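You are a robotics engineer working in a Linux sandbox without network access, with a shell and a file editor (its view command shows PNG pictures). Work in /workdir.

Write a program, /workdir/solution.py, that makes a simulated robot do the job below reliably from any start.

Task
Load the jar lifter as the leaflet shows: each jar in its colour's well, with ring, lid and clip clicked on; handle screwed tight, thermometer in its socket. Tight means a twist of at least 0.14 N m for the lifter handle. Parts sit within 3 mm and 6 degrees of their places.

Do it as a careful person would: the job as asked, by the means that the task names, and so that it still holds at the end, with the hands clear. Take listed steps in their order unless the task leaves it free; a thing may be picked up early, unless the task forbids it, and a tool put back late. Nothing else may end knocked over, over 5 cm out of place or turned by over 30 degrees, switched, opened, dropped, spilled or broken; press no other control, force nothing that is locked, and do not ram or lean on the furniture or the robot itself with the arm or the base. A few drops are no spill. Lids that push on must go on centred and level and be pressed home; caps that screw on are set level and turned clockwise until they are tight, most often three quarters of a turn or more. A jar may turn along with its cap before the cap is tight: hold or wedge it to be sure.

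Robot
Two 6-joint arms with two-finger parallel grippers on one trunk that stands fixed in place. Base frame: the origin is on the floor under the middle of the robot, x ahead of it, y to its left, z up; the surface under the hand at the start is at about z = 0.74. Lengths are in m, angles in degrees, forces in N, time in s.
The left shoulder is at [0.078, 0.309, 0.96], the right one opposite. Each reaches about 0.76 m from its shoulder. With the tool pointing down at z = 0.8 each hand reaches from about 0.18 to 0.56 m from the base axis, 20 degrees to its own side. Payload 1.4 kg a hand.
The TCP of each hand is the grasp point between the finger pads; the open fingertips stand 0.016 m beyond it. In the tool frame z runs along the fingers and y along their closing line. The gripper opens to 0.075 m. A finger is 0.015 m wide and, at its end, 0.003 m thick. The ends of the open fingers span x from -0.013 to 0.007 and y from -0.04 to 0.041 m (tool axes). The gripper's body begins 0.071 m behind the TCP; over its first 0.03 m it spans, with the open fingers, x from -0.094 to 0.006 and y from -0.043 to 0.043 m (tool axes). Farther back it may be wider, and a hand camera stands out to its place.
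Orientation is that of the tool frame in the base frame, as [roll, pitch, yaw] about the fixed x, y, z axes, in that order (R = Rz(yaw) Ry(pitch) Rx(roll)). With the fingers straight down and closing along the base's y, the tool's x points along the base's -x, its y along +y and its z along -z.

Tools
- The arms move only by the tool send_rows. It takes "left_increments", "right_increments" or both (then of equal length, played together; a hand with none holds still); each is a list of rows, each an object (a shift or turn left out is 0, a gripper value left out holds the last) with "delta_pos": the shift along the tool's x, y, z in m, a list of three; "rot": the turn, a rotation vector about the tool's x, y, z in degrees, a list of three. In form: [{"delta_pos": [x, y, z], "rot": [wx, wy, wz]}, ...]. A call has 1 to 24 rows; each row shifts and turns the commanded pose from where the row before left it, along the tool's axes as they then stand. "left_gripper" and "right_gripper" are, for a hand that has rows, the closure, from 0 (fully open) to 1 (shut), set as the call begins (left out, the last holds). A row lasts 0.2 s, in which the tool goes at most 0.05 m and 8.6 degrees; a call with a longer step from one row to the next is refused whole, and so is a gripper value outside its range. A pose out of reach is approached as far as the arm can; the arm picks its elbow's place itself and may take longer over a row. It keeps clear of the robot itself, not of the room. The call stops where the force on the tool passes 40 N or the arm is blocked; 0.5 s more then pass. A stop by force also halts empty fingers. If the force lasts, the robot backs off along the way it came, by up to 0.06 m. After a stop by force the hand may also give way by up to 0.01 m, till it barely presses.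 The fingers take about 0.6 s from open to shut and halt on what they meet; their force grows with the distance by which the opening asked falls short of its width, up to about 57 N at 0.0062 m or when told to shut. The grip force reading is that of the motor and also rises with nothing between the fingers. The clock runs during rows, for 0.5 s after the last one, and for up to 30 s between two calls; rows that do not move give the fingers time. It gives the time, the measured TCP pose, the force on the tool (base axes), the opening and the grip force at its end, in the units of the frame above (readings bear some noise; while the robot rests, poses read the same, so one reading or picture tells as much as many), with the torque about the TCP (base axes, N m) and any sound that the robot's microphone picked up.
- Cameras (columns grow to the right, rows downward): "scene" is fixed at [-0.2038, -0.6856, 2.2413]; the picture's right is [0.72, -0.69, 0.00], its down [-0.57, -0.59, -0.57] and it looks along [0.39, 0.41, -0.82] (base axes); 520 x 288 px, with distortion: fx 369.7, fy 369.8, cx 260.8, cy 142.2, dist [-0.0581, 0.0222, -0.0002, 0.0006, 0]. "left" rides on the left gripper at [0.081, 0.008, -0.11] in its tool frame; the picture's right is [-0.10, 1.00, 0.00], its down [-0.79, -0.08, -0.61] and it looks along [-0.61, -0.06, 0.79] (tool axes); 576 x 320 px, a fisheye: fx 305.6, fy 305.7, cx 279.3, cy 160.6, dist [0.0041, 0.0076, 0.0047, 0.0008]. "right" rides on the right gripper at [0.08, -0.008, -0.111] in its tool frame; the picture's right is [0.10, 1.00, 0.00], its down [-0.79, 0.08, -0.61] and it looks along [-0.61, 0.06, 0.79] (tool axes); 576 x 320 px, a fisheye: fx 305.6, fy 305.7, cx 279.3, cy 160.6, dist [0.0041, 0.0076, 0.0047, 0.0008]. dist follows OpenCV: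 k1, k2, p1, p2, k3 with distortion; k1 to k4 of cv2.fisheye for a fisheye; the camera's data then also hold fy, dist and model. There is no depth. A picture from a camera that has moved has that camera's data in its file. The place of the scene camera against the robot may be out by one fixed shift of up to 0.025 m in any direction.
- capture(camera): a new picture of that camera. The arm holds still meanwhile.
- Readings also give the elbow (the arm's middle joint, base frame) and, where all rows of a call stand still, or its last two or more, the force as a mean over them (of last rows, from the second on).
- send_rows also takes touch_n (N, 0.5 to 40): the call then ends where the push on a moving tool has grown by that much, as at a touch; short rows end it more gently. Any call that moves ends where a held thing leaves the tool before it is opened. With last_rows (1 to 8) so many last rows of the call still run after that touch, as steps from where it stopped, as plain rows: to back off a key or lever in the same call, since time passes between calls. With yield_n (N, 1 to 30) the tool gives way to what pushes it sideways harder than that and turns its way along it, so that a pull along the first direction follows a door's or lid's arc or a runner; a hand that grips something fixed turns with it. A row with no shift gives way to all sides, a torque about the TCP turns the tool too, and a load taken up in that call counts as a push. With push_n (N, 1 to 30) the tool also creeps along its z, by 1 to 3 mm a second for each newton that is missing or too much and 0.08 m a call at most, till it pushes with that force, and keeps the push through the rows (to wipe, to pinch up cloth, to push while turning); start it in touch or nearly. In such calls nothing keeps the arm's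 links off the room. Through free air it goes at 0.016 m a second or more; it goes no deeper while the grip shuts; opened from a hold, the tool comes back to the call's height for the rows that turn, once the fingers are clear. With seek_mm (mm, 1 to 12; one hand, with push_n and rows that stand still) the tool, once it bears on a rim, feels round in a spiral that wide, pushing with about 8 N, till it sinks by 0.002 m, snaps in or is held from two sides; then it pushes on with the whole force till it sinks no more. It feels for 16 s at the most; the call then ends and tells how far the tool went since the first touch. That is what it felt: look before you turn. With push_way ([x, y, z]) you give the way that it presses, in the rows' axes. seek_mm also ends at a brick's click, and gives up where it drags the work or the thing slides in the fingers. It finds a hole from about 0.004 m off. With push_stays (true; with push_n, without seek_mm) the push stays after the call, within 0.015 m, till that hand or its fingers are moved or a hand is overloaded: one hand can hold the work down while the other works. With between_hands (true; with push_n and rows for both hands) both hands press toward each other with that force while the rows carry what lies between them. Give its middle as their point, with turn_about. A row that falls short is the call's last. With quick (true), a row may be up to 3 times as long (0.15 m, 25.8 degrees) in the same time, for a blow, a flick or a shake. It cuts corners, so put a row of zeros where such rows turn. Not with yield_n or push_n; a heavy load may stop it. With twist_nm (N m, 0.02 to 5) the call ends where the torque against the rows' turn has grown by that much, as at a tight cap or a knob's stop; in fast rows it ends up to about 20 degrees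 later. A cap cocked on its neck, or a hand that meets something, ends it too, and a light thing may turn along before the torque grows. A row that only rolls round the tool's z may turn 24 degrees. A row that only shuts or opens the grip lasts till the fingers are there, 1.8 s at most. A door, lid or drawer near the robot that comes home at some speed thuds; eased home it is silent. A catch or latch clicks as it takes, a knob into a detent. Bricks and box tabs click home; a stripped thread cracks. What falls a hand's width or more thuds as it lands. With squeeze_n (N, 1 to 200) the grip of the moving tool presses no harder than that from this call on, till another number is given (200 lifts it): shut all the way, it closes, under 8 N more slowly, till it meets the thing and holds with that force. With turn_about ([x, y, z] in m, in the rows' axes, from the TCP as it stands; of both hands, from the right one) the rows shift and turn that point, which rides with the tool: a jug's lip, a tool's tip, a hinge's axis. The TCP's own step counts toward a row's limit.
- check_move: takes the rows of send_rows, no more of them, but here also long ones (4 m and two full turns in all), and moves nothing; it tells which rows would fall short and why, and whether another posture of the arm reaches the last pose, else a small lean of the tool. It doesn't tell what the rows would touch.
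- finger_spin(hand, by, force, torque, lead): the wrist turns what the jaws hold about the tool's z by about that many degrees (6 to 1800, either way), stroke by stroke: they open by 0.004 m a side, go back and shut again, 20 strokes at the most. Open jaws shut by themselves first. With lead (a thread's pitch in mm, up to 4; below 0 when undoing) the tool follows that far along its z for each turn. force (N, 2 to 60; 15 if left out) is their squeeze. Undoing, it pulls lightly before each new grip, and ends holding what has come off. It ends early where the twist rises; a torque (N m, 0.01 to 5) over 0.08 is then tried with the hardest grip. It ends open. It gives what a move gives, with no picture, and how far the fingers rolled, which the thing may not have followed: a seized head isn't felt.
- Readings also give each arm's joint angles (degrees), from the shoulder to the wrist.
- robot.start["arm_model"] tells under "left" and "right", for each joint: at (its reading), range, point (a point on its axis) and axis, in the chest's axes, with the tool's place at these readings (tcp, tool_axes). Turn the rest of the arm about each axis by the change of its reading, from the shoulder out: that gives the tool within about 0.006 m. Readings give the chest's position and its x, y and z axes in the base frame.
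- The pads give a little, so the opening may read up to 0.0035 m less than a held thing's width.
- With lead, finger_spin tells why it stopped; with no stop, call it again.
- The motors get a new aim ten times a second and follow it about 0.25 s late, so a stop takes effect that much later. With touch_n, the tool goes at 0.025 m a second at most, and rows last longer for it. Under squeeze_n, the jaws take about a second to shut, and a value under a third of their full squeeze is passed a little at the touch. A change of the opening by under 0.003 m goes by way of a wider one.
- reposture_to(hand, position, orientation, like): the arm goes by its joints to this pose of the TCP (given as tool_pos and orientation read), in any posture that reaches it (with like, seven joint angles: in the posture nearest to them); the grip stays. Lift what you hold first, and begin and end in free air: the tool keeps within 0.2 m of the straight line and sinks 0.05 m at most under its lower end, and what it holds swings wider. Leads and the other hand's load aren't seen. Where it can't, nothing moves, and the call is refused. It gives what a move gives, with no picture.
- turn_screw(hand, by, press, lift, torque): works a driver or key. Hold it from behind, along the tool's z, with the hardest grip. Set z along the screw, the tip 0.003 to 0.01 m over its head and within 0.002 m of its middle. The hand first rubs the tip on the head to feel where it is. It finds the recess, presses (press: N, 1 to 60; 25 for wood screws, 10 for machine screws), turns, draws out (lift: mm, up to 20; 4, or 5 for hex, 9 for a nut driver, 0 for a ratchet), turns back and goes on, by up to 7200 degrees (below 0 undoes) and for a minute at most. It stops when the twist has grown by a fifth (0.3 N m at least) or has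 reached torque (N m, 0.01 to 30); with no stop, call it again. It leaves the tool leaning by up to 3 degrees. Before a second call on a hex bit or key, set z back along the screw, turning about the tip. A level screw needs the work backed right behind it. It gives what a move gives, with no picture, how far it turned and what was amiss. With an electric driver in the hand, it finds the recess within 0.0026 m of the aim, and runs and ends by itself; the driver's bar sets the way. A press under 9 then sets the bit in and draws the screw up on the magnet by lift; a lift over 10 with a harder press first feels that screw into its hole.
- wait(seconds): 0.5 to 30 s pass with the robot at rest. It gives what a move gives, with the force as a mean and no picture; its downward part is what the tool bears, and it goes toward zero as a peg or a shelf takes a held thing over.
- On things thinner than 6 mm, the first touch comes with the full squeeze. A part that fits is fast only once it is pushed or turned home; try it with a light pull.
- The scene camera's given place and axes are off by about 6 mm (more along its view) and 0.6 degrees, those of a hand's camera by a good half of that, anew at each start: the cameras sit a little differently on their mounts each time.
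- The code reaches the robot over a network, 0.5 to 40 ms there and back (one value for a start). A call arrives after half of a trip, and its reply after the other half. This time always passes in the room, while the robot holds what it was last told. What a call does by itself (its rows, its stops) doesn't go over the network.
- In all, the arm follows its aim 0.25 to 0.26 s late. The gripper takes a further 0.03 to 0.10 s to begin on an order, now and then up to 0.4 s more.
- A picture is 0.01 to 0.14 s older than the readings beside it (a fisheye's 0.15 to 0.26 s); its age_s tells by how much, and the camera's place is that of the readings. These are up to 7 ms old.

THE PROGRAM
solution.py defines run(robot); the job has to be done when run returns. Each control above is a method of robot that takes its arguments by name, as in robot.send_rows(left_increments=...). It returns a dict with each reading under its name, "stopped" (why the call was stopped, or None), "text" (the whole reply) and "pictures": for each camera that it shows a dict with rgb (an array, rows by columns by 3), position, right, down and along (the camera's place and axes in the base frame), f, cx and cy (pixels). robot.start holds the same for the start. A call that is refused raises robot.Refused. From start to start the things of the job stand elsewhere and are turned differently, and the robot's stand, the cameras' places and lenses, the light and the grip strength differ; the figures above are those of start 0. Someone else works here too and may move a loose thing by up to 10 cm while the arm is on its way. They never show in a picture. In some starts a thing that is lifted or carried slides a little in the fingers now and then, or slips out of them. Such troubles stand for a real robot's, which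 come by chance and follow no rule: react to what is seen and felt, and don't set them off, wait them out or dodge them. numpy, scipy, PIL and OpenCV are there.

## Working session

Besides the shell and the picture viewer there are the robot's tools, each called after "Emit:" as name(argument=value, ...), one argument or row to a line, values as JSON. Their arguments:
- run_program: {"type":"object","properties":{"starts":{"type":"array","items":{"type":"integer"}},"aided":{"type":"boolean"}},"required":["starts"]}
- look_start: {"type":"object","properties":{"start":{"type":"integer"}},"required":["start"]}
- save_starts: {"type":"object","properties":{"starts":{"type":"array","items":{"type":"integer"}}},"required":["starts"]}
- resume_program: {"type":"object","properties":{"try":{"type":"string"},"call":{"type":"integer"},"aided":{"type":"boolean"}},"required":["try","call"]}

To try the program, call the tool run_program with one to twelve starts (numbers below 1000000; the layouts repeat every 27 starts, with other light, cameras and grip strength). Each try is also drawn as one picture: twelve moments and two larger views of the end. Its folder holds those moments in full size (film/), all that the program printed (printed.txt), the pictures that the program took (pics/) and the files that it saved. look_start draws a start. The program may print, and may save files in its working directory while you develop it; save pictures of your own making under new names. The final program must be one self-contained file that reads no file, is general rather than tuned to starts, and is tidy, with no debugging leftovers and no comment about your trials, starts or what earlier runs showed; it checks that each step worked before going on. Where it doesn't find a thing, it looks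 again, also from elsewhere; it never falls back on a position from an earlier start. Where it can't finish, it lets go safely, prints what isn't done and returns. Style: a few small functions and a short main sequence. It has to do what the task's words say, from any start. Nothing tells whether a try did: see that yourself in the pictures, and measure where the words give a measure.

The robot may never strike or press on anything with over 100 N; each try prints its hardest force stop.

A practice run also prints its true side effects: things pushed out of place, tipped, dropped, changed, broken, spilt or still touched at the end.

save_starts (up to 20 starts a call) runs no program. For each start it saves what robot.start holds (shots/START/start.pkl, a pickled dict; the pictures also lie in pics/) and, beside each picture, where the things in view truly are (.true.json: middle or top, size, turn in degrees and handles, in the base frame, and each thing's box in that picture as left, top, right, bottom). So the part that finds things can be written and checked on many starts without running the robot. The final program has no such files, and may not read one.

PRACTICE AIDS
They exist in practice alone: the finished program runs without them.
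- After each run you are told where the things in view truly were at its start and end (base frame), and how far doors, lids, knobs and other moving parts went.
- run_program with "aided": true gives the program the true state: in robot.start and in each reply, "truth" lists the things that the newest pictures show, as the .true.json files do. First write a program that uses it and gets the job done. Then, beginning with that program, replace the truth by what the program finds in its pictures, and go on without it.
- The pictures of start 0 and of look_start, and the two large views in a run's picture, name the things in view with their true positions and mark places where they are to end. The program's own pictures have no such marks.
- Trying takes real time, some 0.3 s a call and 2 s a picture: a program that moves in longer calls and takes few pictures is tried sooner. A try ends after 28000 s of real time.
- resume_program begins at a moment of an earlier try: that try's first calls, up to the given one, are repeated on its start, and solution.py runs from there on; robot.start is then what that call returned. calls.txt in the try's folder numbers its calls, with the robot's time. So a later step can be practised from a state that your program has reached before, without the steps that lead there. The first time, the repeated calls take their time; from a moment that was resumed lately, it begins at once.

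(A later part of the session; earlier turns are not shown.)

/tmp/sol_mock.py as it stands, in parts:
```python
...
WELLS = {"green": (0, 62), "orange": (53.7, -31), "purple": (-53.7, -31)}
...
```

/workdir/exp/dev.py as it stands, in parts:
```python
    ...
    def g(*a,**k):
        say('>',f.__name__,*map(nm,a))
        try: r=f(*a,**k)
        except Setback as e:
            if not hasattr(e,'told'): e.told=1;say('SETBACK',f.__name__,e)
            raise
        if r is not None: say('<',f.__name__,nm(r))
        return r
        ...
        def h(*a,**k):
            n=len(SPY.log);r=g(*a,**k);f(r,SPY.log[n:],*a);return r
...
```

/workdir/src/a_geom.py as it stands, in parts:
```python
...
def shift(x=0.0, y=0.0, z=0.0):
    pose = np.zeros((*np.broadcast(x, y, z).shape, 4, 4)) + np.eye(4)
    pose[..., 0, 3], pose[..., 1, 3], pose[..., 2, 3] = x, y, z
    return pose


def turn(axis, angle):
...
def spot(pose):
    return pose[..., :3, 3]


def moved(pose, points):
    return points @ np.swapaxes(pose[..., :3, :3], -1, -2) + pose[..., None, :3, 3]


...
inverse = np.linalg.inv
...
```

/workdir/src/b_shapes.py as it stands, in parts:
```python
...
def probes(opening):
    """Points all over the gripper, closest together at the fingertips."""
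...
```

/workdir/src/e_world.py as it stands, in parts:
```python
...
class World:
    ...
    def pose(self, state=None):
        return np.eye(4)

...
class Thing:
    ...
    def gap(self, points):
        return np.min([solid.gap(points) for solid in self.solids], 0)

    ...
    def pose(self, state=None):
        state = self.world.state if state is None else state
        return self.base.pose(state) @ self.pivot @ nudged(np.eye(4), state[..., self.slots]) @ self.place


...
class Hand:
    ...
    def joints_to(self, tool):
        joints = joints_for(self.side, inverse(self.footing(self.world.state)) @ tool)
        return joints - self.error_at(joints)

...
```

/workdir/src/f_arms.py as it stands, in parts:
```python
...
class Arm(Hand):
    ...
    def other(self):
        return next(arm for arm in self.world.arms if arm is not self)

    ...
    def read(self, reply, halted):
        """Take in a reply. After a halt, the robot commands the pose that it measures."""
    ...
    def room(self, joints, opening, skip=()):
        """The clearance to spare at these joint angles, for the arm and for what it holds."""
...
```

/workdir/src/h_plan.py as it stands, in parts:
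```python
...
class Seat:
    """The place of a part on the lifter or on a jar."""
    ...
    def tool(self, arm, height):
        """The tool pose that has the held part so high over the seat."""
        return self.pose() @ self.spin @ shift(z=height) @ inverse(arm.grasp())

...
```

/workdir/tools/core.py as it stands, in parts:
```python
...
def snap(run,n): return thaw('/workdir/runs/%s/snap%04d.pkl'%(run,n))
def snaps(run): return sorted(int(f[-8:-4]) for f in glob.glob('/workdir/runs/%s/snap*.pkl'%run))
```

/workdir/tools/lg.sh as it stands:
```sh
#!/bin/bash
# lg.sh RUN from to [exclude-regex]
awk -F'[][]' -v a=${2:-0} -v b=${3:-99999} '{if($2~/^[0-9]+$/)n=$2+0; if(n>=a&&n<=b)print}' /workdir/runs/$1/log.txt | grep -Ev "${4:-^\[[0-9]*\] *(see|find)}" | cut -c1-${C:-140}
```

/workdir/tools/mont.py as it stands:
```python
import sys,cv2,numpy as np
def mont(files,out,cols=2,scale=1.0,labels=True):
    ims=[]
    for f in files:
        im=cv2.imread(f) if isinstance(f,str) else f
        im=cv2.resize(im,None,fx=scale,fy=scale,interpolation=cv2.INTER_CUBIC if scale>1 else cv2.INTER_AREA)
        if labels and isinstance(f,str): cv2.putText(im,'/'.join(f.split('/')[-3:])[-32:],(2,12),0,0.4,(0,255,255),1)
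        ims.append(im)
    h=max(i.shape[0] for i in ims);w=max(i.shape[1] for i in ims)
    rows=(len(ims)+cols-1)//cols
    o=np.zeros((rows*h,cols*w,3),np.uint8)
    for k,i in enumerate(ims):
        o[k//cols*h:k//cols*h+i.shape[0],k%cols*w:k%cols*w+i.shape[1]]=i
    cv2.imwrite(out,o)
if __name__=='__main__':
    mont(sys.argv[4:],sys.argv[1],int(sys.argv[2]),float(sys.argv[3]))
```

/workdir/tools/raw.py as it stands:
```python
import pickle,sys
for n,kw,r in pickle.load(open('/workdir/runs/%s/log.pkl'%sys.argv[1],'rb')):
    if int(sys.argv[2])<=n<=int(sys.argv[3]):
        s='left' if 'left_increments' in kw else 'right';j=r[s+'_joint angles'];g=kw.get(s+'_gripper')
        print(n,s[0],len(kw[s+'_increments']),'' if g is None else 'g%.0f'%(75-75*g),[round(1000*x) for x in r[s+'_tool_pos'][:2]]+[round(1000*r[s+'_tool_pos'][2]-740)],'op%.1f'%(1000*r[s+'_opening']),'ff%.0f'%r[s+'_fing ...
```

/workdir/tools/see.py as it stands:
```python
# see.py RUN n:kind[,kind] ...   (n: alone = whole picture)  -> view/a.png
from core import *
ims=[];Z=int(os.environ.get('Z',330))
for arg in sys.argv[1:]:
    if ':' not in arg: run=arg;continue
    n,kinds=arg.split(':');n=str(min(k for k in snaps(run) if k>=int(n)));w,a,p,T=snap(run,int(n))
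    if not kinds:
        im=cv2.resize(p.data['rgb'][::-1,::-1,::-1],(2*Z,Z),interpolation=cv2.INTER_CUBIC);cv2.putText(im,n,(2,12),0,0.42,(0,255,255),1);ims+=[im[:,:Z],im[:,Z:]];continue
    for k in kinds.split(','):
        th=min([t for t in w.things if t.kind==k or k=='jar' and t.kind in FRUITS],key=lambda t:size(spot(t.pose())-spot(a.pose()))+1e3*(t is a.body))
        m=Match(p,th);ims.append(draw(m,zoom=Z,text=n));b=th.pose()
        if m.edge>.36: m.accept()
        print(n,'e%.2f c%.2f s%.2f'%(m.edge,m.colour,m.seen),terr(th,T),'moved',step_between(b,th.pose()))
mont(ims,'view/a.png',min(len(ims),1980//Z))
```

```bash
cd /workdir; C=150 tools/lg.sh 028_start64 385 440 'see . (ring|lid|clip|board|block|therm|apr|plum)|find ' | head -50; python3 tools/raw.py 028_start64 403 430
```

```text
[387]  see L lifter T m0.89 c0.84 s0.57 z1.0 [0.0 0.1 0.0 -0.0 0.0] err[-12.4 -0.8 0.0] at[446 99 21] t0/0.0 y-90
[387]  see L handle T m0.68 c0.32 s0.62 z3.0 [0.2 -1.1 -0.6 -0.1 -0.0] err[-12.4 -0.3 0.1] at[446 99 99] t0/0.2 y171
[387] < observe T
[387] < inspect T
[387] INSPECT T [0.1 0.8 0.9 0.2 -0.0 0.0]
[387] < fill T
[387] > fill [gooseberry jar/lift]
[387] > pick gooseberry jar <L w56 lean-10 c1.7> 2
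[394]  see L gooseberry jar T m0.80 c1.00 s1.00 z2.0 [-0.5 0.7 0.0 -0.0 0.0] err[-13.0 1.2 0.5] at[593 402 41] t0/0.0 y-33
[396]  see L gooseberry jar T m0.80 c0.97 s1.00 z1.5 [-0.2 -0.2 0.0 -0.0 0.0] err[-13.6 1.1 0.5] at[593 402 41] t0/0.0 y-33
[402]  see L gooseberry jar T m0.72 c0.91 s1.00 z2.5 [-0.2 -0.1 0.0 -0.0 0.0] err[-13.7 0.8 0.5] at[593 402 41] t0/0.0 y-33
[405]  see L gooseberry jar T m0.72 c0.90 s0.98 z1.8 [0.0 0.1 0.0 0.0 0.0] err[-13.7 0.9 0.5] at[593 402 41] t0/0.0 y-33
[408]  see L gooseberry jar T m0.73 c0.91 s0.97 z0.8 [-0.0 0.0 0.0 -0.0 0.0] err[-13.7 0.9 0.5] at[593 402 41] t0/0.0 y-33
[408] AT [-0.1 -1.1 0.3 -1.5 -0.2 1.4] q [17 63 -39 -28 -10 113] cant1 droop [1.9 -1.3 0.4 0.1 -0.2 -0.3]
[411]  see L gooseberry jar T m0.73 c0.90 s0.86 z0.9 [-0.1 -0.8 0.3 0.1 0.4] err[-13.0 -0.6 2.3] at[584 398 67] t3/3.1 y-34
[411] > insert L [gooseberry jar/lift]
[415]  see L gooseberry jar T m0.74 c0.92 s0.86 z0.6 [0.2 -0.2 -0.2 -0.2 -0.2] err[-11.5 0.9 2.4] at[513 101 83] t1/1.5 y-88
[415]  see L lifter T m0.78 c0.69 s0.61 z1.5 [0.2 0.1 0.0 0.0 -0.0] err[-12.2 -0.8 -0.0] at[446 99 21] t0/0.0 y-90
[417]  see L lifter T m0.78 c0.67 s0.60 z1.0 [-0.0 -0.0 0.0 -0.0 -0.0] err[-12.2 -0.7 0.0] at[446 99 21] t0/0.0 y-90
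[417]  see L gooseberry jar T m0.75 c0.91 s0.86 z0.5 [0.0 -0.1 0.1 -0.1 -0.0] err[-12.5 0.1 1.5] at[510 100 71] t1/0.9 y-89
[420]  see L lifter T m0.78 c0.73 s0.59 z1.6 [0.1 -0.1 -0.0 -0.0 -0.0] err[-12.1 -0.8 0.0] at[446 99 21] t0/0.0 y-90
[420]  see L gooseberry jar T m0.77 c0.93 s0.86 z0.4 [0.0 -0.0 -0.0 -0.0 -0.0] err[-12.1 -0.3 1.2] at[509 98 71] t0/0.3 y-88
[420] AIM [0.8 -0.3 18.7 0.1 0.3 35.7] calls 2
[423] HOME T [-1.2 0.3 0.4 -0.4 -0.2 35.8] Fz [0.5 3.5] 
[423] > release L [496 98 12] .. L
[427] JOLT m0.39 L lifter T m0.54 c0.72 s0.59 z1.2 [-0.1 7.1 0.0 -0.0 0.0] err[-12.2 -1.7 -4.0] at[446 107 25] t3/0.0 y-90
[427]  see L gooseberry jar T m0.68 c0.93 s0.92 z3.9 [-0.9 3.2 -6.4 -2.7 1.9] err[-11.6 -1.8 -9.9] at[508 105 57] t3/3.3 y-88
[429]  see L lifter None m0.18 c0.29 s0.59 z1.2 [0.0 0.0 0.0 0.0 0.0] err[-13.3 -23.4 -20.0] at[448 127 41] t8/0.0 y-89
[429] JOLT m0.41 L gooseberry jar T m0.53 c0.98 s0.74 z3.8 [3.9 26.1 -0.1 -0.0 0.0] err[-9.7 5.3 -25.0] at[510 124 72] t8/3.3 y-87
[429] < release T
[429] > inspect L [gooseberry jar/lift] gooseberry jar
[429] > observe L [496.6 105.9 28.0] (lifter gooseberry jar)
[434] JOLT m0.18 L lifter T m0.61 c0.57 s0.27 z4.7 [-1.9 30.8 0.0 -0.0 0.0] err[-15.3 -38.6 0.0] at[448 173 21] t0/0.0 y-112
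[434]  see L gooseberry jar F m0.23 c0.07 s0.80 z1.7 [0.0 0.0 0.0 0.0 0.0] err[-68.4 -60.1 -5.5] at[565 166 59] t37/0.0 y166
[437]  see L lifter T m0.80 c0.84 s0.18 z0.6 [-0.2 0.1 0.0 -0.0 0.0] err[-15.4 -38.4 0.0] at[448 173 21] t0/0.0 y-112
[437]  see L gooseberry jar F m0.21 c0.21 s0.92 z2.0 [0.0 0.0 0.0 0.0 0.0] err[-11.4 112.9 -1.5] at[508 -7 55] t36/0.0 y-171
[437] < observe F
[437] < inspect F
[437] INSPECT F [3.5 -42.0 0.0 0.0 -0.0 -10.4]
[437] SETBACK insert the gooseberry jar doesn't sit right
[437] > recover 
403 l 3  [592, 394, 63] op69.0 ff0 F [0, 0, 0] T [0, 3, 0] [-17.3, 63.1, 51.5, 61.2, 80.4, 111.5] 
404 l 3  [592, 393, 64] op69.0 ff0 F [1, 0, 0] T [2, 1, 0] [-17.3, 63.0, 51.5, 61.2, 79.8, 110.9] 
406 l 3  [591, 393, 64] op69.0 ff0 F [-2, -1, 0] T [1, -2, 0] [-17.4, 63.1, 51.4, 61.6, 79.9, 111.2] 
407 l 3  [592, 394, 64] op69.0 ff0 F [-1, 0, 0] T [4, 0, 0] [-17.4, 63.1, 51.4, 61.6, 79.8, 112.5] 
409 l 7 g0 [593, 394, 64] op55.3 ff56 F [2, 1, 1] T [-3, 6, -2] [-17.3, 63.0, 51.4, 61.5, 79.9, 112.8] 
410 l 12  [586, 390, 91] op55.3 ff56 F [0, 0, -3] T [0, -3, -8] [-17.0, 62.7, 45.5, 70.3, 80.2, 112.8] 
412 r 3  [202, -514, 263] op41.8 ff0 F [0, 0, -1] T [0, 3, 2] [-55.6, 1.7, 96.9, 76.2, 92.3, 3.2] 
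413 l 24  [508, 92, 108] op55.3 ff56 F [3, 0, -2] T [0, 3, 3] [16.4, 55.8, 54.9, 69.6, 79.7, 91.6] 
414 l 1  [508, 92, 108] op55.3 ff56 F [2, -1, -3] T [2, 3, 2] [16.4, 55.8, 54.9, 69.6, 79.7, 91.6] 
416 l 5  [506, 93, 96] op55.3 ff56 F [4, -1, -2] T [5, 3, -1] [16.2, 55.7, 58.1, 66.5, 79.1, 91.2] 
418 l 3  [506, 90, 96] op55.3 ff56 F [1, 0, -2] T [0, -3, -4] [16.2, 55.8, 58.1, 66.5, 78.4, 92.3] 
419 l 3  [505, 90, 96] op55.3 ff56 F [2, -1, -2] T [1, -1, 1] [16.3, 55.7, 58.3, 66.2, 78.2, 91.1] 
421 l 8  [502, 90, 90] op55.3 ff56 F [-1, 1, -1] T [1, -1, 3] [16.3, 56.0, 59.0, 65.9, 78.2, 91.2] 
422 l 13  [502, 89, 77] op55.3 ff56 F [1, 0, 0] T [10, 1, -3] [16.4, 56.0, 62.1, 61.9, 78.0, 91.2] 
423 l 5  [502, 90, 77] op55.3 ff56 F [1, -1, 4] T [12, 5, -3] [16.4, 55.6, 63.0, 61.2, 78.1, 91.2] 
424 l 3  [502, 89, 78] op55.3 ff56 F [3, 0, -1] T [1, 1, 4] [16.4, 55.2, 63.6, 60.7, 78.0, 91.2] 
425 l 7 g66 [502, 89, 80] op66.3 ff0 F [2, -1, 0] T [6, -1, -3] [16.3, 54.6, 64.4, 60.2, 77.8, 91.2] 
426 l 8  [504, 96, 86] op66.3 ff0 F [-2, 0, -12] T [-25, -58, 1] [16.2, 54.5, 62.4, 62.5, 79.9, 90.7] 
428 l 8  [508, 107, 102] op66.3 ff0 F [-2, 0, -13] T [-25, -63, -3] [15.2, 54.4, 58.4, 67.3, 81.3, 89.4] 
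430 l 7 g0 [508, 107, 102] op55.4 ff56 F [3, -1, -7] T [-17, -65, 0] [15.2, 54.3, 58.7, 67.0, 81.3, 89.4] 
```

```bash
cd /workdir; cat > /tmp/t.py <<'E'
exec(open('/workdir/tools/core.py').read())
np.set_printoptions(precision=1)
w,a,p,T=snap('028_start64',427);h=[t for t in w.things if t.kind=='handle'][0]
print('knob bottom centre in tool frame',spot(inverse(a.pose())@h.pose()@shift(z=122)),'opening',a.opening)
w,a,p,T=snap('028_start64',420);h=[t for t in w.things if t.kind=='handle'][0];seat=Seat('gooseberry jar',w.lifter,WELLS['green']);seat.spin=turn('z',35.7)
T0=seat.tool(a,0);print(spot(inverse(T0)@h.pose()@shift(z=122)))
for z in range(0,50,5): print(z,[ (o,a.room(a.joints_to(shift(z=z)@T0)[None],o,[a.held,a.other.body]).round(1),h.gap(moved(inverse(h.pose())@shift(z=z)@T0,probes(o))).min().round(1)) for o in (55,66)])
E
python3 /tmp/t.py; Z=330 python3 tools/see.py 028_start64 420: 427: 429:
```

```text
knob bottom centre in tool frame [ 22.4  60.1 -60.0] opening 66.3
[ 20.8  62.0 -68.8]
0 [(55, array([5.7]), 10.5), (66, array([5.7]), 8.8)]
5 [(55, array([3.7]), 7.9), (66, array([2.9]), 7.0)]
10 [(55, array([2.0]), 6.1), (66, array([0.8]), 4.9)]
15 [(55, array([2.0]), 6.1), (66, array([0.8]), 4.9)]
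20 [(55, array([2.0]), 6.1), (66, array([0.8]), 4.9)]
25 [(55, array([2.0]), 6.1), (66, array([0.8]), 4.9)]
30 [(55, array([2.0]), 6.1), (66, array([0.8]), 4.9)]
35 [(55, array([0.2]), 3.2), (66, array([2.7]), 6.8)]
40 [(55, array([-0.1]), 2.9), (66, array([1.0]), 3.7)]
45 [(55, array([-0.1]), 2.9), (66, array([-2.9]), -0.2)]
```

View /workdir/view/a.png

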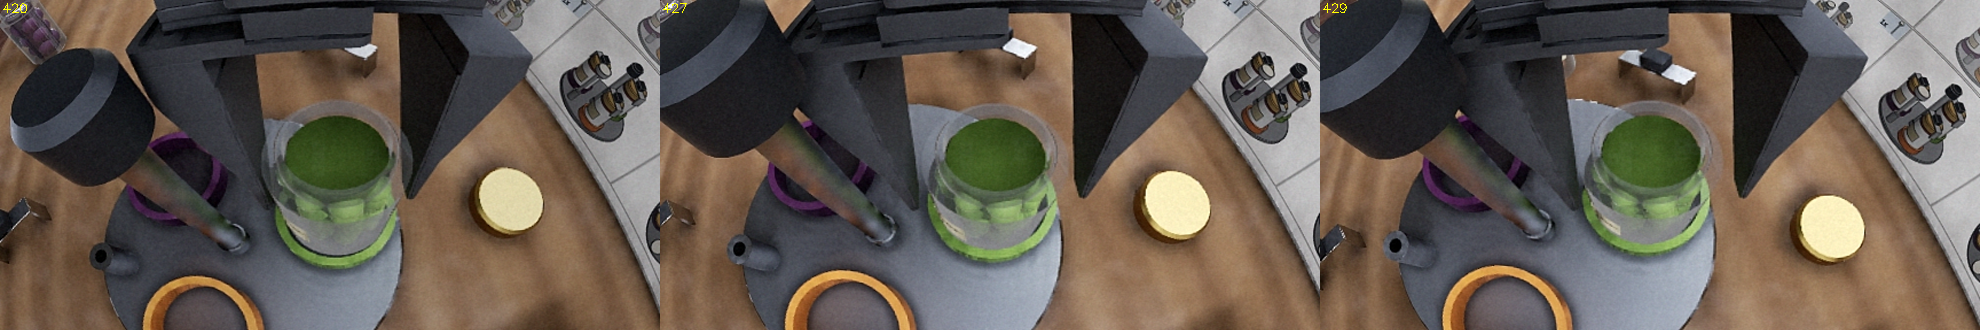

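```bash
cd /workdir; C=150 tools/lg.sh 028_start57 66 780 'see |find |STROKE|> (recover|survey)' | head -70
```

```text
[70] > fill [handle/lift]
[70] > rake lifter
[70] SHOVE L r605 c553 [-51.4 -19.5] tilt13
[70] SHOVE R r605 c553 [-48.1 -26.5] tilt17
[84] AT [-1.1 -0.1 -0.1 -0.1 0.4 -1.0] q [-43 66 -41 -40 -1 -79] cant12 droop [-0.1 0.9 -0.1 0.1 -0.0 -0.0]
[133] > rake lifter
[133] SHOVE L r602 c551 [-50.5 -21.9] tilt18
[133] SHOVE R r602 c547 [-50.9 -20.5] tilt1
[144] AT [-0.8 0.7 -0.0 0.6 -0.1 -0.3] q [34 63 -37 -26 -1 89] cant1 droop [-1.3 1.3 0.4 0.0 0.2 0.0]
[186] > rake lifter
[186] SHOVE L r602 c550 [-50.9 -20.7] tilt12
[186] SHOVE R r602 c548 [-51.1 -20.1] tilt2
[198] AT [-0.4 0.2 -0.7 0.1 -0.1 -0.1] q [34 66 -41 -25 -1 64] cant2 droop [-2.1 0.0 0.2 -0.2 -0.1 0.0]
[247] > rake lifter
[247] SHOVE L r582 c532 [-48.3 -25.7] tilt26
[247] SHOVE R r582 c527 [-50.9 -20.6] tilt0
[256] AT [-0.4 0.1 -0.6 -0.4 0.0 1.3] q [35 65 -38 -25 -2 61] cant0 droop [-0.0 0.3 1.1 0.1 -0.3 0.5]
[305] > pick handle <R w14 lean133 c1.6> 0
[324] AT [0.8 -0.0 -0.1 1.6 -0.4 0.2] q [-2 73 -42 -65 34 43] cant5 droop [-0.2 2.3 2.0 0.3 -0.1 0.3]
[327] > put_down R 
[333] > release R [457 102 7] .. R
[339] < release T
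[340] > pick handle <L w32 lean49 c1.2> 2
[355] JOLT m0.54 L handle T m0.73 c0.82 s0.77 z0.3 [-0.9 -0.9 -2.2 0.9 0.2] err[-5.6 1.2 -1.7] at[445 172 12] t86/83.7 y-165
[355] AT [-0.1 0.3 0.2 -0.4 -0.1 0.4] q [9 41 29 -75 -35 92] cant0 droop [-1.6 1.3 -0.6 0.5 0.1 0.3]
[358] > insert L [handle/lift]
[364] > observe R [479.5 -58.7 35.2] (lifter handle)
[372] < observe T
[377] AIM [0.6 -1.7 15.3 -0.7 -0.5 149.0] calls 1
[385] HOME T [0.6 1.5 5.5 -0.1 -0.2 90.5] Fz [1.1 0.4 0.7 -5.1] 
[385] > release L [479 -57 30] .. R
[391] < release T
[391] SEATED [handle/lift] [0.0 0.0 4.5 0.0 -0.0 -0.0]
[391] > tighten [handle/lift]
[550] > inspect R [handle/lift] handle
[550] > observe R [479.7 -56.2 35.2] (lifter handle)
[560] < observe T
[560] < inspect T
[560] INSPECT T [-0.2 -0.1 0.7 -0.2 0.0 0.0]
[560] < fill T
[560] > fill [gooseberry jar/lift]
[560] > pick gooseberry jar <L w56 lean60 c1.6> 2
[566] JOLT m0.54 L clip1 T m0.66 c0.55 s0.46 z0.6 [-2.9 -1.9 -0.0 0.0 0.0] err[-8.1 2.1 -0.0] at[586 212 19] t0/0.0 y-5
[574] AT [-0.5 -0.8 -0.1 0.8 0.3 -0.4] q [-23 41 25 -126 20 9] cant1 droop [-1.3 1.8 -1.3 0.5 0.2 0.2]
[577] > insert L [gooseberry jar/lift]
[587] JOLT m0.54 L lifter T m0.78 c0.73 s0.72 z2.7 [-5.9 -4.0 0.0 -0.0 0.0] err[-2.1 0.5 0.0] at[476 -61 21] t0/0.0 y-79
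[591]  !! ["left hand out of reach, approached as far as the arm can: row 3 (row 3: the arm can't take that pose from this posture; short by 0.005 m a
[592] JOLT m0.50 L lifter T m0.70 c0.67 s0.83 z2.7 [3.5 -4.2 0.0 0.0 0.0] err[2.5 -2.7 0.0] at[475 -62 21] t0/0.1 y-79
[596] AIM [-44.6 -6.9 12.0 -1.0 8.7 -25.8] calls 12
[617] AIM [-55.4 0.9 14.8 -0.4 14.2 -16.7] calls 15
[636] AIM [-57.0 3.0 16.2 -0.3 14.5 -5.3] calls 14
[653] AIM [-52.9 2.4 17.6 -1.0 13.1 13.4] calls 13
[668] AIM [-58.5 2.8 18.1 -0.9 14.7 23.4] calls 12
[668] SETBACK insert the gooseberry jar won't go into its seat
[674]  !! ['left hand out of reach, approached as far as the arm can: row 4 (row 4: joint 4 at its end (1 is at the shoulder); short by 0.009 m and 1.
[701] > insert L [gooseberry jar/lift]
[721] AIM [10.4 -0.0 21.7 -0.5 0.5 -38.1] calls 12
[736] AIM [2.4 0.6 19.6 -0.5 2.0 -41.8] calls 12
[739] RUB 0.60 [-6.2 1.0 11.9 -0.1 2.9 -29.3]
[757] AIM [1.7 -0.7 20.7 1.7 -1.6 -32.8] calls 13
[760] HOME T [18.5 1.9 4.5 1.1 -2.9 -28.7] Fz [1.1 0.8] 
[760] > release L [439 -69 12] .. L
[766] < release F
[766] > inspect L [gooseberry jar/lift] gooseberry jar
[766] > observe L [439.1 -68.8 28.0] (lifter gooseberry jar)
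[774] < observe F
[774] < inspect F
[774] INSPECT F [-0.1 -0.1 0.0 -0.0 -0.0 -0.0]
[774] SETBACK insert the gooseberry jar doesn't sit right
```

```bash
cd /workdir; python3 tools/raw.py 028_start57 579 596 | cut -c1-130;  python3 tools/raw.py 028_start57 83 103 | cut -c1-100 | awk 'NR%2'; python3 tools/raw.py 028_start57 255 277 | cut -c1-100| awk 'NR%2'; cat > /tmp/t.py <<'E'
exec(open('/workdir/tools/core.py').read())
np.set_printoptions(precision=1)
for n in [n for n in snaps('028_start57') if 578<n<594]:
  w,a,p,T=snap('028_start57',n);h=[t for t in w.things if t.kind=='handle'][0];P=probes(55);g=h.gap(moved(inverse(h.pose())@a.pose(),P))
  print(n,'knob centre in tool frame',spot(inverse(a.pose())@h.pose()@shift(z=134)),g.min(),P[g.argmin()],a.joints)
E
python3 /tmp/t.py; Z=330 python3 tools/see.py 028_start57 84: 256: 582:
```

```text
579 l 23  [581, -27, 110] op54.8 ff52 F [1, 4, -2] T [21, -32, 2] [23.2, 60.9, 54.6, 28.4, 42.8, -61.3] 
581 l 16  [582, -28, 106] op54.8 ff53 F [4, 4, 0] T [31, -28, 4] [22.9, 62.1, 53.6, 28.1, 41.4, -61.3] 
583 l 3  [584, -31, 104] op54.8 ff52 F [7, 3, -2] T [23, -34, 4] [22.9, 62.1, 55.2, 24.7, 40.8, -60.4] 
584 l 3  [583, -36, 108] op54.8 ff52 F [1, 4, -2] T [27, -40, 7] [23.1, 63.1, 52.5, 27.3, 39.6, -62.4] 
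585 l 3  [585, -41, 104] op54.8 ff52 F [3, 4, 0] T [22, -44, 10] [23.1, 65.9, 48.3, 29.5, 37.5, -64.8] 
586 l 4  [580, -43, 109] op54.8 ff52 F [2, 4, -2] T [22, -44, 7] [23.1, 67.1, 44.8, 34.2, 35.8, -67.6] 
588 l 5  [580, -46, 107] op54.8 ff52 F [4, 4, 0] T [26, -40, 7] [23.4, 70.5, 37.7, 40.7, 35.5, -71.8] 
589 l 11  [582, -47, 104] op54.8 ff52 F [3, 4, -1] T [21, -45, 3] [23.4, 74.7, 29.5, 46.5, 35.1, -74.6] 
590 l 18  [584, -49, 102] op54.8 ff52 F [5, 3, 0] T [17, -48, 8] [23.4, 80.7, 17.7, 53.8, 34.6, -78.7] 
591 l 11  [583, -49, 101] op54.8 ff52 F [6, 4, 1] T [17, -53, 11] [23.4, 80.5, 18.3, 53.7, 34.5, -79.2] 
593 l 16  [504, -62, 85] op54.8 ff52 F [10, 1, 3] T [8, -53, -3] [25.6, 78.3, 27.5, 62.8, 24.0, -77.1] 
594 l 4  [500, -60, 84] op54.8 ff52 F [10, 1, 7] T [10, -45, -1] [25.6, 75.9, 32.7, 61.1, 23.9, -80.1] 
595 l 4  [502, -59, 85] op54.8 ff51 F [4, 1, 3] T [1, -33, -2] [25.4, 77.0, 30.2, 63.0, 24.0, -81.0] 
596 l 3  [506, -64, 86] op54.8 ff52 F [1, 2, 1] T [-3, -29, -8] [26.6, 76.3, 29.5, 59.6, 28.8, -70.2] 
83 l 3  [500, -57, 41] op0.0 ff36 F [-2, 1, 0] T [-1, 3, 1] [43.0, 66.5, 48.4, 49.9, 88.6, -79.0] 
86 l 3  [490, -61, 39] op0.0 ff35 F [3, -3, -1] T [1, 0, -4] [44.1, 65.4, 51.1, 48.6, 88.8, -78.1] 
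88 l 3  [486, -64, 40] op0.0 ff36 F [4, -3, 0] T [1, 0, -1] [44.7, 64.2, 53.3, 46.8, 89.3, -77.3] 
90 l 3  [483, -66, 42] op0.0 ff35 F [4, -1, 0] T [2, -1, -3] [45.0, 63.6, 54.1, 46.3, 89.0, -77.2] 
92 l 3  [482, -67, 41] op0.0 ff36 F [4, 1, 2] T [-4, 6, -9] [45.1, 63.5, 54.7, 45.8, 88.9, -77.1] 
94 l 3  [480, -68, 41] op0.0 ff35 F [6, 1, 2] T [-2, 6, -11] [45.3, 63.3, 55.0, 45.7, 88.9, -77.0] 
96 l 3  [437, -83, 33] op0.0 ff36 F [3, -3, 0] T [-5, -5, -1] [48.2, 62.5, 56.8, 48.9, 84.3, -75.6] 
98 l 11  [439, -77, 63] op0.0 ff35 F [-1, 1, -1] T [2, 1, -1] [47.6, 60.3, 54.0, 54.6, 84.3, -76.1] 
100 l 24  [425, -59, 257] op0.0 ff35 F [0, -2, 0] T [-2, -2, 0] [47.4, 50.4, 28.5, 84.5, 84.4, -76.1
102 l 24  [453, 278, 260] op0.0 ff36 F [3, 0, 2] T [-2, 3, -1] [7.8, 26.2, 67.2, 77.8, 89.5, -48.6] 
255 r 3  [477, -66, 36] op0.0 ff36 F [0, 0, 0] T [-2, -3, 0] [34.6, 65.3, 51.5, 65.3, 92.0, -61.4] 
258 r 3  [469, -71, 32] op0.0 ff36 F [3, 2, -1] T [-1, 3, 1] [34.7, 62.8, 57.4, 62.1, 91.9, -61.3] 
260 r 3  [464, -72, 33] op0.0 ff36 F [2, 1, -1] T [-2, 4, 2] [34.9, 60.2, 62.1, 59.1, 92.1, -61.2] 
262 r 3  [462, -74, 34] op0.0 ff36 F [4, 1, -1] T [-3, 4, -5] [35.0, 59.1, 63.9, 58.1, 92.1, -60.9] 
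264 r 3  [461, -74, 34] op0.0 ff36 F [5, 1, 1] T [5, 9, -7] [35.0, 59.1, 64.1, 58.0, 92.1, -60.6] 
266 r 3  [460, -74, 34] op0.0 ff36 F [8, 3, 2] T [-1, 8, -15] [35.0, 58.8, 64.6, 57.7, 92.2, -60.4] 
268 r 3  [456, -76, 35] op0.0 ff35 F [9, 4, 3] T [4, 6, -13] [35.0, 58.4, 65.1, 58.2, 92.1, -60.2] 
270 r 3  [435, -88, 37] op0.0 ff36 F [8, 3, 2] T [5, 5, -13] [35.4, 55.1, 71.7, 57.7, 92.3, -59.6] 
272 r 6  [425, -96, 38] op0.0 ff36 F [-2, -2, 1] T [0, 1, -2] [35.4, 53.0, 75.5, 56.7, 92.5, -59.5] 
274 l 4  [202, 506, 261] op0.0 ff36 F [2, 1, 1] T [2, 3, 0] [-54.6, 3.4, 96.1, 78.8, 90.7, -2.7] 
276 r 24  [345, -413, 183] op0.0 ff36 F [0, 0, 0] T [2, -2, -2] [-17.9, 20.3, 94.1, 68.5, 91.3, -22.
580 knob centre in tool frame [-83.9 -87.4  -7.3] 38.86830242209616 [-67.9 -45.1 -40.1] [-23.2  60.7 -35.1 -61.8 -47.2 -61.3]
582 knob centre in tool frame [-88.9 -88.4  -8.5] 41.34754805741618 [-67.9 -45.1 -40.1] [-22.9  62.0 -36.1 -62.0 -48.6 -61.3]
587 knob centre in tool frame [-85.8 -82.8  -6.2] 37.25866162599913 [-67.9 -45.1 -40.1] [-23.1  66.9 -45.1 -55.8 -54.2 -67.6]
592 knob centre in tool frame [-102.3  -78.3   -6.8] 42.41550663236339 [-67.9 -45.1 -40.1] [-23.4  79.4 -69.6 -37.4 -55.5 -79.2]
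```

View /workdir/view/a.png

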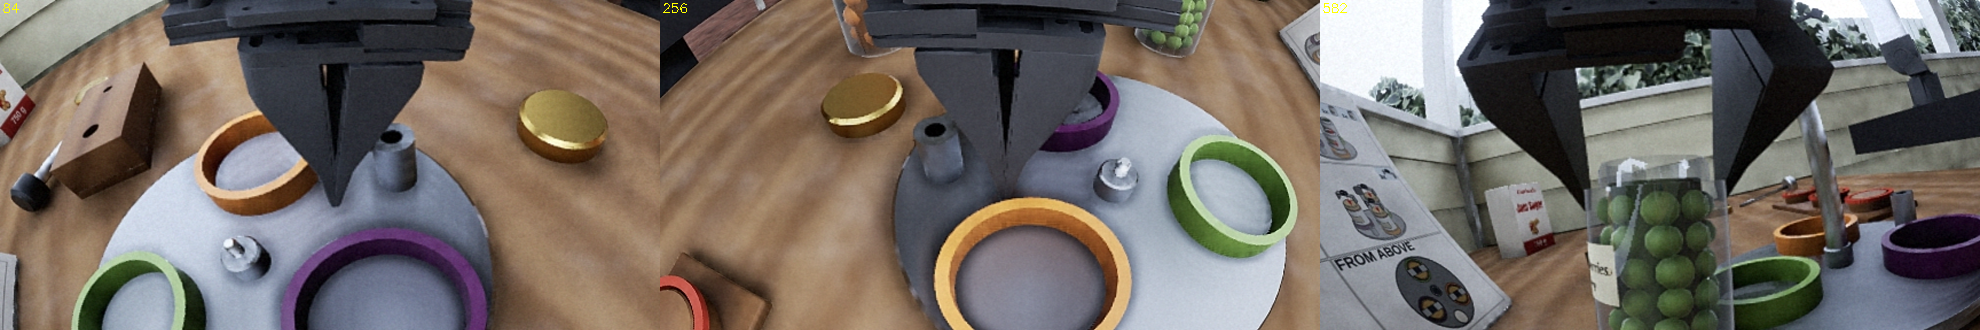

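```bash
cd /workdir && wc -l src/*.py && cat src/a_geom.py src/b_shapes.py src/c_models.py
```

```text
  140 src/a_geom.py
  135 src/b_shapes.py
   23 src/c_models.py
   88 src/d_vision.py
  251 src/e_world.py
  199 src/f_arms.py
   88 src/g_find.py
  195 src/h_plan.py
  113 src/i_look.py
  142 src/j_skills.py
  146 src/k_fit.py
   81 src/l_job.py
 1601 total
"""Load the jar lifter: handle, jars, rings, lids, clips, thermometer.

Lengths are in mm and angles in degrees; z is measured from the table top. A pose is a 4 x 4
matrix, and most functions take stacks of them. One Kalman filter holds the errors of both arms and
the poses of all things; each picture updates it by matching the things' edges.
"""
import collections
import copy
import functools
import itertools

import cv2
import numpy as np
from scipy.optimize import differential_evolution
from scipy.spatial import ConvexHull
from scipy.spatial.transform import Rotation

# ---------------------------------------------------------------------------------------- poses


def shift(x=0.0, y=0.0, z=0.0):
    pose = np.zeros((*np.broadcast(x, y, z).shape, 4, 4)) + np.eye(4)
    pose[..., 0, 3], pose[..., 1, 3], pose[..., 2, 3] = x, y, z
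    return pose


def turn(axis, angle):
    i, j = {"x": (1, 2), "y": (2, 0), "z": (0, 1)}[axis]
    pose = shift(np.zeros(np.shape(angle)))
    pose[..., i, i] = pose[..., j, j] = np.cos(np.radians(angle))
    pose[..., j, i] = np.sin(np.radians(angle))
    pose[..., i, j] = -pose[..., j, i]
    return pose


def nudged(pose, step):
    """The pose shifted by step[:3] and turned about its own origin by the vector step[3:]."""
    step = np.asarray(step, float)
    out = shift(*np.moveaxis(step[..., :3], -1, 0)) @ pose
    out[..., :3, :3] = Rotation.from_rotvec(step[..., 3:], degrees=True).as_matrix() @ pose[..., :3, :3]
    return out


def step_between(start, end):
    spin = Rotation.from_matrix(end[..., :3, :3] @ np.swapaxes(start[..., :3, :3], -1, -2))
    return np.concatenate([spot(end) - spot(start), spin.as_rotvec(degrees=True)], -1)


def spot(pose):
    return pose[..., :3, 3]


def moved(pose, points):
    return points @ np.swapaxes(pose[..., :3, :3], -1, -2) + pose[..., None, :3, 3]


def size(vectors):
    return np.sqrt(np.einsum("...i,...i", vectors, vectors))


def angle(y, x):
    return np.degrees(np.arctan2(y, x))


inverse = np.linalg.inv
DOWN = turn("y", 180)

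# ----------------------------------------------------------------------------------- kinematics

TABLE = 740.0
SHOULDER = {"left": np.array([60.0, 300, 220]), "right": np.array([60.0, -300, 220])}
AXES = "zyyyxz"
LINKS = [shift(20), shift(z=264), shift(245, 0, 60), shift(z=-74), shift(), shift(-44, 0, -166.3) @ DOWN]
LOWEST = np.array([-140, -80, -64, -175, -85, -115])
HIGHEST = np.array([140, 112, 75, -5, 85, 115])


def pose_from(position, axes):
    """A pose from the robot's readings, which are in metres from the floor."""
    pose = shift(*np.multiply(position, 1000) - [0, 0, TABLE])
    pose[:3, :3] = axes
    return pose


def frames(side, joints):
    """The frames of the six joints and, last, of the tool."""
    out = [shift(*SHOULDER[side])]
    for axis, link, joint in zip(AXES, LINKS, np.moveaxis(joints, -1, 0)):
        out[-1] = out[-1] @ turn(axis, joint)
        out.append(out[-1] @ link)
    return out


def stance_for(side, tool):
    """The arm's heading, its wrist's reach and height, and the tool's spin, tilt and cant."""
    wrist = tool @ inverse(LINKS[5])
    x, y, z = np.moveaxis(spot(wrist) - SHOULDER[side], -1, 0)
    m = turn("z", -angle(y, x)) @ wrist
    pitch = np.arctan2(m[..., 0, 2], m[..., 2, 2])
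    return np.stack([angle(y, x), np.hypot(x, y) - 20 + 74 * np.sin(pitch), z + 74 * np.cos(pitch),
                     angle(m[..., 1, 0], m[..., 0, 0]), angle(-m[..., 2, 0], size(m[..., :2, 0])),
                     angle(m[..., 2, 1], m[..., 2, 2])], -1)


def joints_at(stance):
    """Joint angles for a stance; out of reach, the elbow comes out past its limit."""
    heading, out, up, spin, tilt, cant = np.moveaxis(stance, -1, 0)
    upper, fore = 264, np.hypot(245, 60)
    bend = np.arccos(np.clip((out**2 + up**2 - upper**2 - fore**2) / (2 * upper * fore), -1, 1))
    shoulder = angle(out, up) - angle(fore * np.sin(bend), upper + fore * np.cos(bend))
    elbow, m = np.degrees(bend) - angle(245, 60), turn("z", spin) @ turn("y", tilt) @ turn("x", cant)
    return np.stack([heading, shoulder, elbow, angle(m[..., 0, 2], m[..., 2, 2]) - shoulder - elbow,
                     angle(-m[..., 1, 2], size(m[..., 1, :2])), angle(m[..., 1, 0], m[..., 1, 1])], -1)


def joints_for(side, tool):
    return joints_at(stance_for(side, tool))


def slack(joints):
    """How far the joints are from the nearest limit."""
    return np.minimum(joints - LOWEST, HIGHEST - joints).min(-1)


def limited(joints):
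    return np.clip(joints, LOWEST - 1, HIGHEST + 1)


def torques(chain, point, force):
    """Joint torques (N m) from a force (N) at a point."""
    return np.stack([np.sum(f[..., :3, "xyz".index(axis)] * np.cross(point - spot(f), force), -1)
                     for axis, f in zip(AXES, chain)], -1) / 1000


def weight_torques(chain):
    centres = spot(chain[2]), spot(chain[3]), spot(chain[6] @ shift(-41, 0, -120))
    return sum(torques(chain, centre, [0, 0, -weight]) * (np.arange(6) < bearers)
               for centre, weight, bearers in zip(centres, (12, 9, 9), (2, 3, 6)))


# --------------------------------------------------------------------------------------- shapes


def circle(radius, spacing):
    a = np.linspace(0, 2 * np.pi, max(8, int(2 * np.pi * radius / spacing)), endpoint=False)
    return np.stack([np.cos(a), np.sin(a), 0 * a], 1)


def between(start, end, spacing):
    count = max(1, round(np.linalg.norm(np.subtract(end, start)) / spacing))
    return np.linspace(start, end, 2 * count + 1)[1::2]


def line(start, end):
    """Rows of point and direction along a straight edge."""
    return [[*point, *(end - start) / size(end - start)] for point in between(start, end, min(2, size(end - start) / 3))]


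class Tube:
    """A cylinder along z, with or without a bore."""

    def __init__(self, paint, radius, low, high, bore=0, at=(0, 0)):
        self.paint, self.radius, self.low, self.high, self.bore = paint, radius, low, high, bore
        self.at = np.array([*at, 0.0])
        spacing = 4 + radius / 5
        hoops = [(r, z) for r in between(bore, radius, spacing) for z in (low, high)]
        hoops += [(radius, z) for z in between(low, high, spacing)]
        self.skin = np.vstack([self.at + circle(r, spacing) * r + [0, 0, z] for r, z in hoops])

    def edges(self, eye):
        """Rows of point and direction along the rims and along the outline seen from eye."""
        out = []
        for r, z in itertools.product({self.radius, self.bore} - {0}, (self.low, self.high)):
            ring = circle(r, 2 + r / 20)
            out.append(np.hstack([self.at + ring * r + [0, 0, z], np.cross([0, 0, 1], ring)]))
        x, y, _ = eye - self.at
        for a in np.arctan2(y, x) + np.array([-1, 1]) * np.arccos(min(1, self.radius / np.hypot(x, y))):
            foot = self.at[:2] + self.radius * np.array([np.cos(a), np.sin(a)])
            out += [[*foot, z, 0, 0, 1] for z in between(self.low, self.high, 3)]
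        return np.vstack(out)

    def passed(self, points, eye):
        """How much of the solid lies between each point and the eye."""
        p, d = points - self.at, eye - points + 1e-9
        enter, leave = np.sort([(self.low - p[:, 2]) / d[:, 2], (self.high - p[:, 2]) / d[:, 2]], 0)
        a, b, c = (np.sum(u[:, :2] * v[:, :2], 1) for u, v in ((d, d), (p, d), (p, p)))
        root = np.sqrt(np.maximum(b * b - a * (c - np.square([[self.radius], [self.bore]])), 0))
        span = np.minimum(leave, (root - b) / a).clip(0, 1) - np.maximum(enter, (-root - b) / a).clip(0, 1)
        return np.subtract(*span.clip(0)) * size(d)

    def gap(self, points):
        out = size(points[..., :2] - self.at[:2]) - self.radius
        over = np.maximum(points[..., 2] - self.high, self.low - points[..., 2])
        return np.where((out > 0) & (over > 0), np.hypot(out, over), np.maximum(out, over))


class Fruit(Tube):
    """A cylinder that shows a colour but no sharp edges."""

    def edges(self, eye):
        return np.zeros((0, 6))


class Hull:
    """The convex solid around some corners."""

    def __init__(self, paint, corners):
        hull = ConvexHull(corners)
        self.paint, self.planes = paint, np.unique(hull.equations.round(6), axis=0)
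        pairs = [(i, j) for i, near in enumerate(hull.neighbors) for j in near
                 if i < j and hull.equations[i, :3] @ hull.equations[j, :3] < 0.95]
        ends = [hull.points[np.intersect1d(*hull.simplices[[i, j]])] for i, j in pairs]
        self.lines = np.vstack([line(a, b) for a, b in ends if size(b - a) > 1])
        inner = [between(middle, (middle + 4 * corner) / 5, 9) for face in hull.points[hull.simplices]
                 for middle in [face.mean(0)] for corner in face]
        self.skin = np.vstack(inner)

    def edges(self, eye):
        return self.lines

    def passed(self, points, eye):
        rate = (eye - points) @ self.planes[:, :3].T + 1e-9
        meet = -(points @ self.planes[:, :3].T + self.planes[:, 3]) / rate
        span = np.where(rate > 0, meet, 1).min(1).clip(0, 1) - np.where(rate < 0, meet, 0).max(1).clip(0, 1)
        return span.clip(0) * size(eye - points)

    def gap(self, points):
        return np.max([points @ plane[:3] + plane[3] for plane in self.planes], 0)


class Wire:
    """A line to be matched in pictures, with no body."""
    paint = "glass"

    def __init__(self, corners):
        self.skin, self.lines = corners, np.vstack([line(*pair) for pair in zip(corners, corners[1:])])

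    def edges(self, eye):
        return self.lines


def box(paint, *spans):
    return Hull(paint, list(itertools.product(*spans)))


def finger(side, opening):
    """Four sections through a finger, from the tip back; the last corner is the front outer one."""
    sections = [(-9, 0, 1.7, 16.1), (-36.6, 1, 6.6, -11.6), (-71.5, 3, 23.8, -52.8), (-92, 3, 23.8, -62)]
    return np.array([[(x, side * (y + 0.523 * opening), z) for x in (back, 4.9) for y in (inner, outer)]
                     for back, inner, outer, z in sections])


@functools.cache
def gripper(opening):
    """The gripper in the tool frame: two pieces for each finger, rack, rail, motor, camera and bracket."""
    fingers = [Hull("black", np.vstack(finger(side, opening)[piece])) for piece in ([0, 1], [1, 2, 3]) for side in (-1, 1)]
    return fingers + [box("black", (-94, 6), (-24 - opening / 2, 35 - opening / 2), (-76, -62)),
                      box("black", (-84, -2), (-53, 53), (-86, -69)),
                      Tube("black", 30, -200, -86, at=(-44, 0)), Tube("black", 18, -131, -97, at=(84, 0)),
                      box("black", (-20, 84), (-15, 15), (-135, -115))]


def thinned(points, spacing):
    return points[np.unique((points / spacing).round(), axis=0, return_index=True)[1]]


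@functools.cache
def probes(opening):
    """Points all over the gripper, closest together at the fingertips."""
    solids = gripper(opening)
    points = np.vstack([s.edges(np.ones(3))[:, :3] for s in solids] + [s.skin for s in solids])
    tips = [finger(side, opening)[0] for side in (-1, 1)]
    return np.vstack([*tips, thinned(points[points[:, 2] > -15], 7), thinned(points[points[:, 2] <= -15], 18)])


WELLS = {"green": (0, 62), "orange": (53.7, -31), "purple": (-53.7, -31)}
JARS = {"gooseberry jar": ("green", "green"), "apricot jar": ("orange", "apricot"), "plum jar": ("purple", "purple")}
SOCKET = (0, -78)
SHAPES = {
    "lifter": [Tube("grey", 98.3, 4, 12), Tube("any", 9, 12, 42, 3.9, SOCKET), Tube("any", 8.5, 12, 25.2),
               Tube("any", 2.7, 25.2, 35.2), *(Tube(paint, 34.1, 12, 27.7, 29, at) for paint, at in WELLS.items())],
    **{jar: [Tube("glass", 28, 0, 70.6), Tube(paint, 18.6, 73, 82.5), Fruit(paint, 18, 2, 60)] for jar, (_, paint) in JARS.items()},
    "ring": [Tube("red", 28, 0, 4, 22.5)],
    "lid": [Tube("gold", 24, 12.2, 15), Tube("gold", 26.3, 0, 12.2)],
    "clip": [box("black", (-10.2, 10.2), (-7.5, 7.5), (26.4, 37.7)), box("steel", (-31.6, 31.6), (-9, 9), (26, 26.4)),
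             box("any", (31.2, 31.6), (-9, 9), (0, 26)), box("any", (-31.6, -31.2), (-9, 9), (0, 26))],
    "handle": [Tube("any", 11.9, 142.3, 146), Tube("black", 15.8, 122, 142.3), Tube("steel", 6.8, 0, 122, 3.3)],
    "thermometer": [Tube("steel", 18.9, 113.2, 126), Tube("steel", 3, 0, 113.2)],
    "block": [box("brown", (-65, 65), (-35, 35), (0, 38))],
    "board": [box("brown", (-125, 125), (-36, 36), (0, 8)), *(Tube("any", 20.5, 8, 24, 0, (x, 0)) for x in (-86, 0, 86))],
    "shelf": [box("black", (-120, 140), (-460, 460), (90, 165))],
}
# How things that don't stand upright lie on the table, with their heads at the origin.
LYING = {"handle": shift(z=16.7) @ turn("x", 85.8) @ shift(z=-132), "thermometer": shift(z=19.7) @ turn("x", 82) @ shift(z=-120)}
# After how many degrees each thing that isn't round looks the same again.
TURNS = {"lifter": 360, "handle": 360, "thermometer": 360, "clip": 180, "block": 180, "board": 180}
STOCK = ["lifter", *["ring"] * 3, "board", "block", *JARS, *["lid"] * 3, "handle", *["clip"] * 3, "thermometer"]
```

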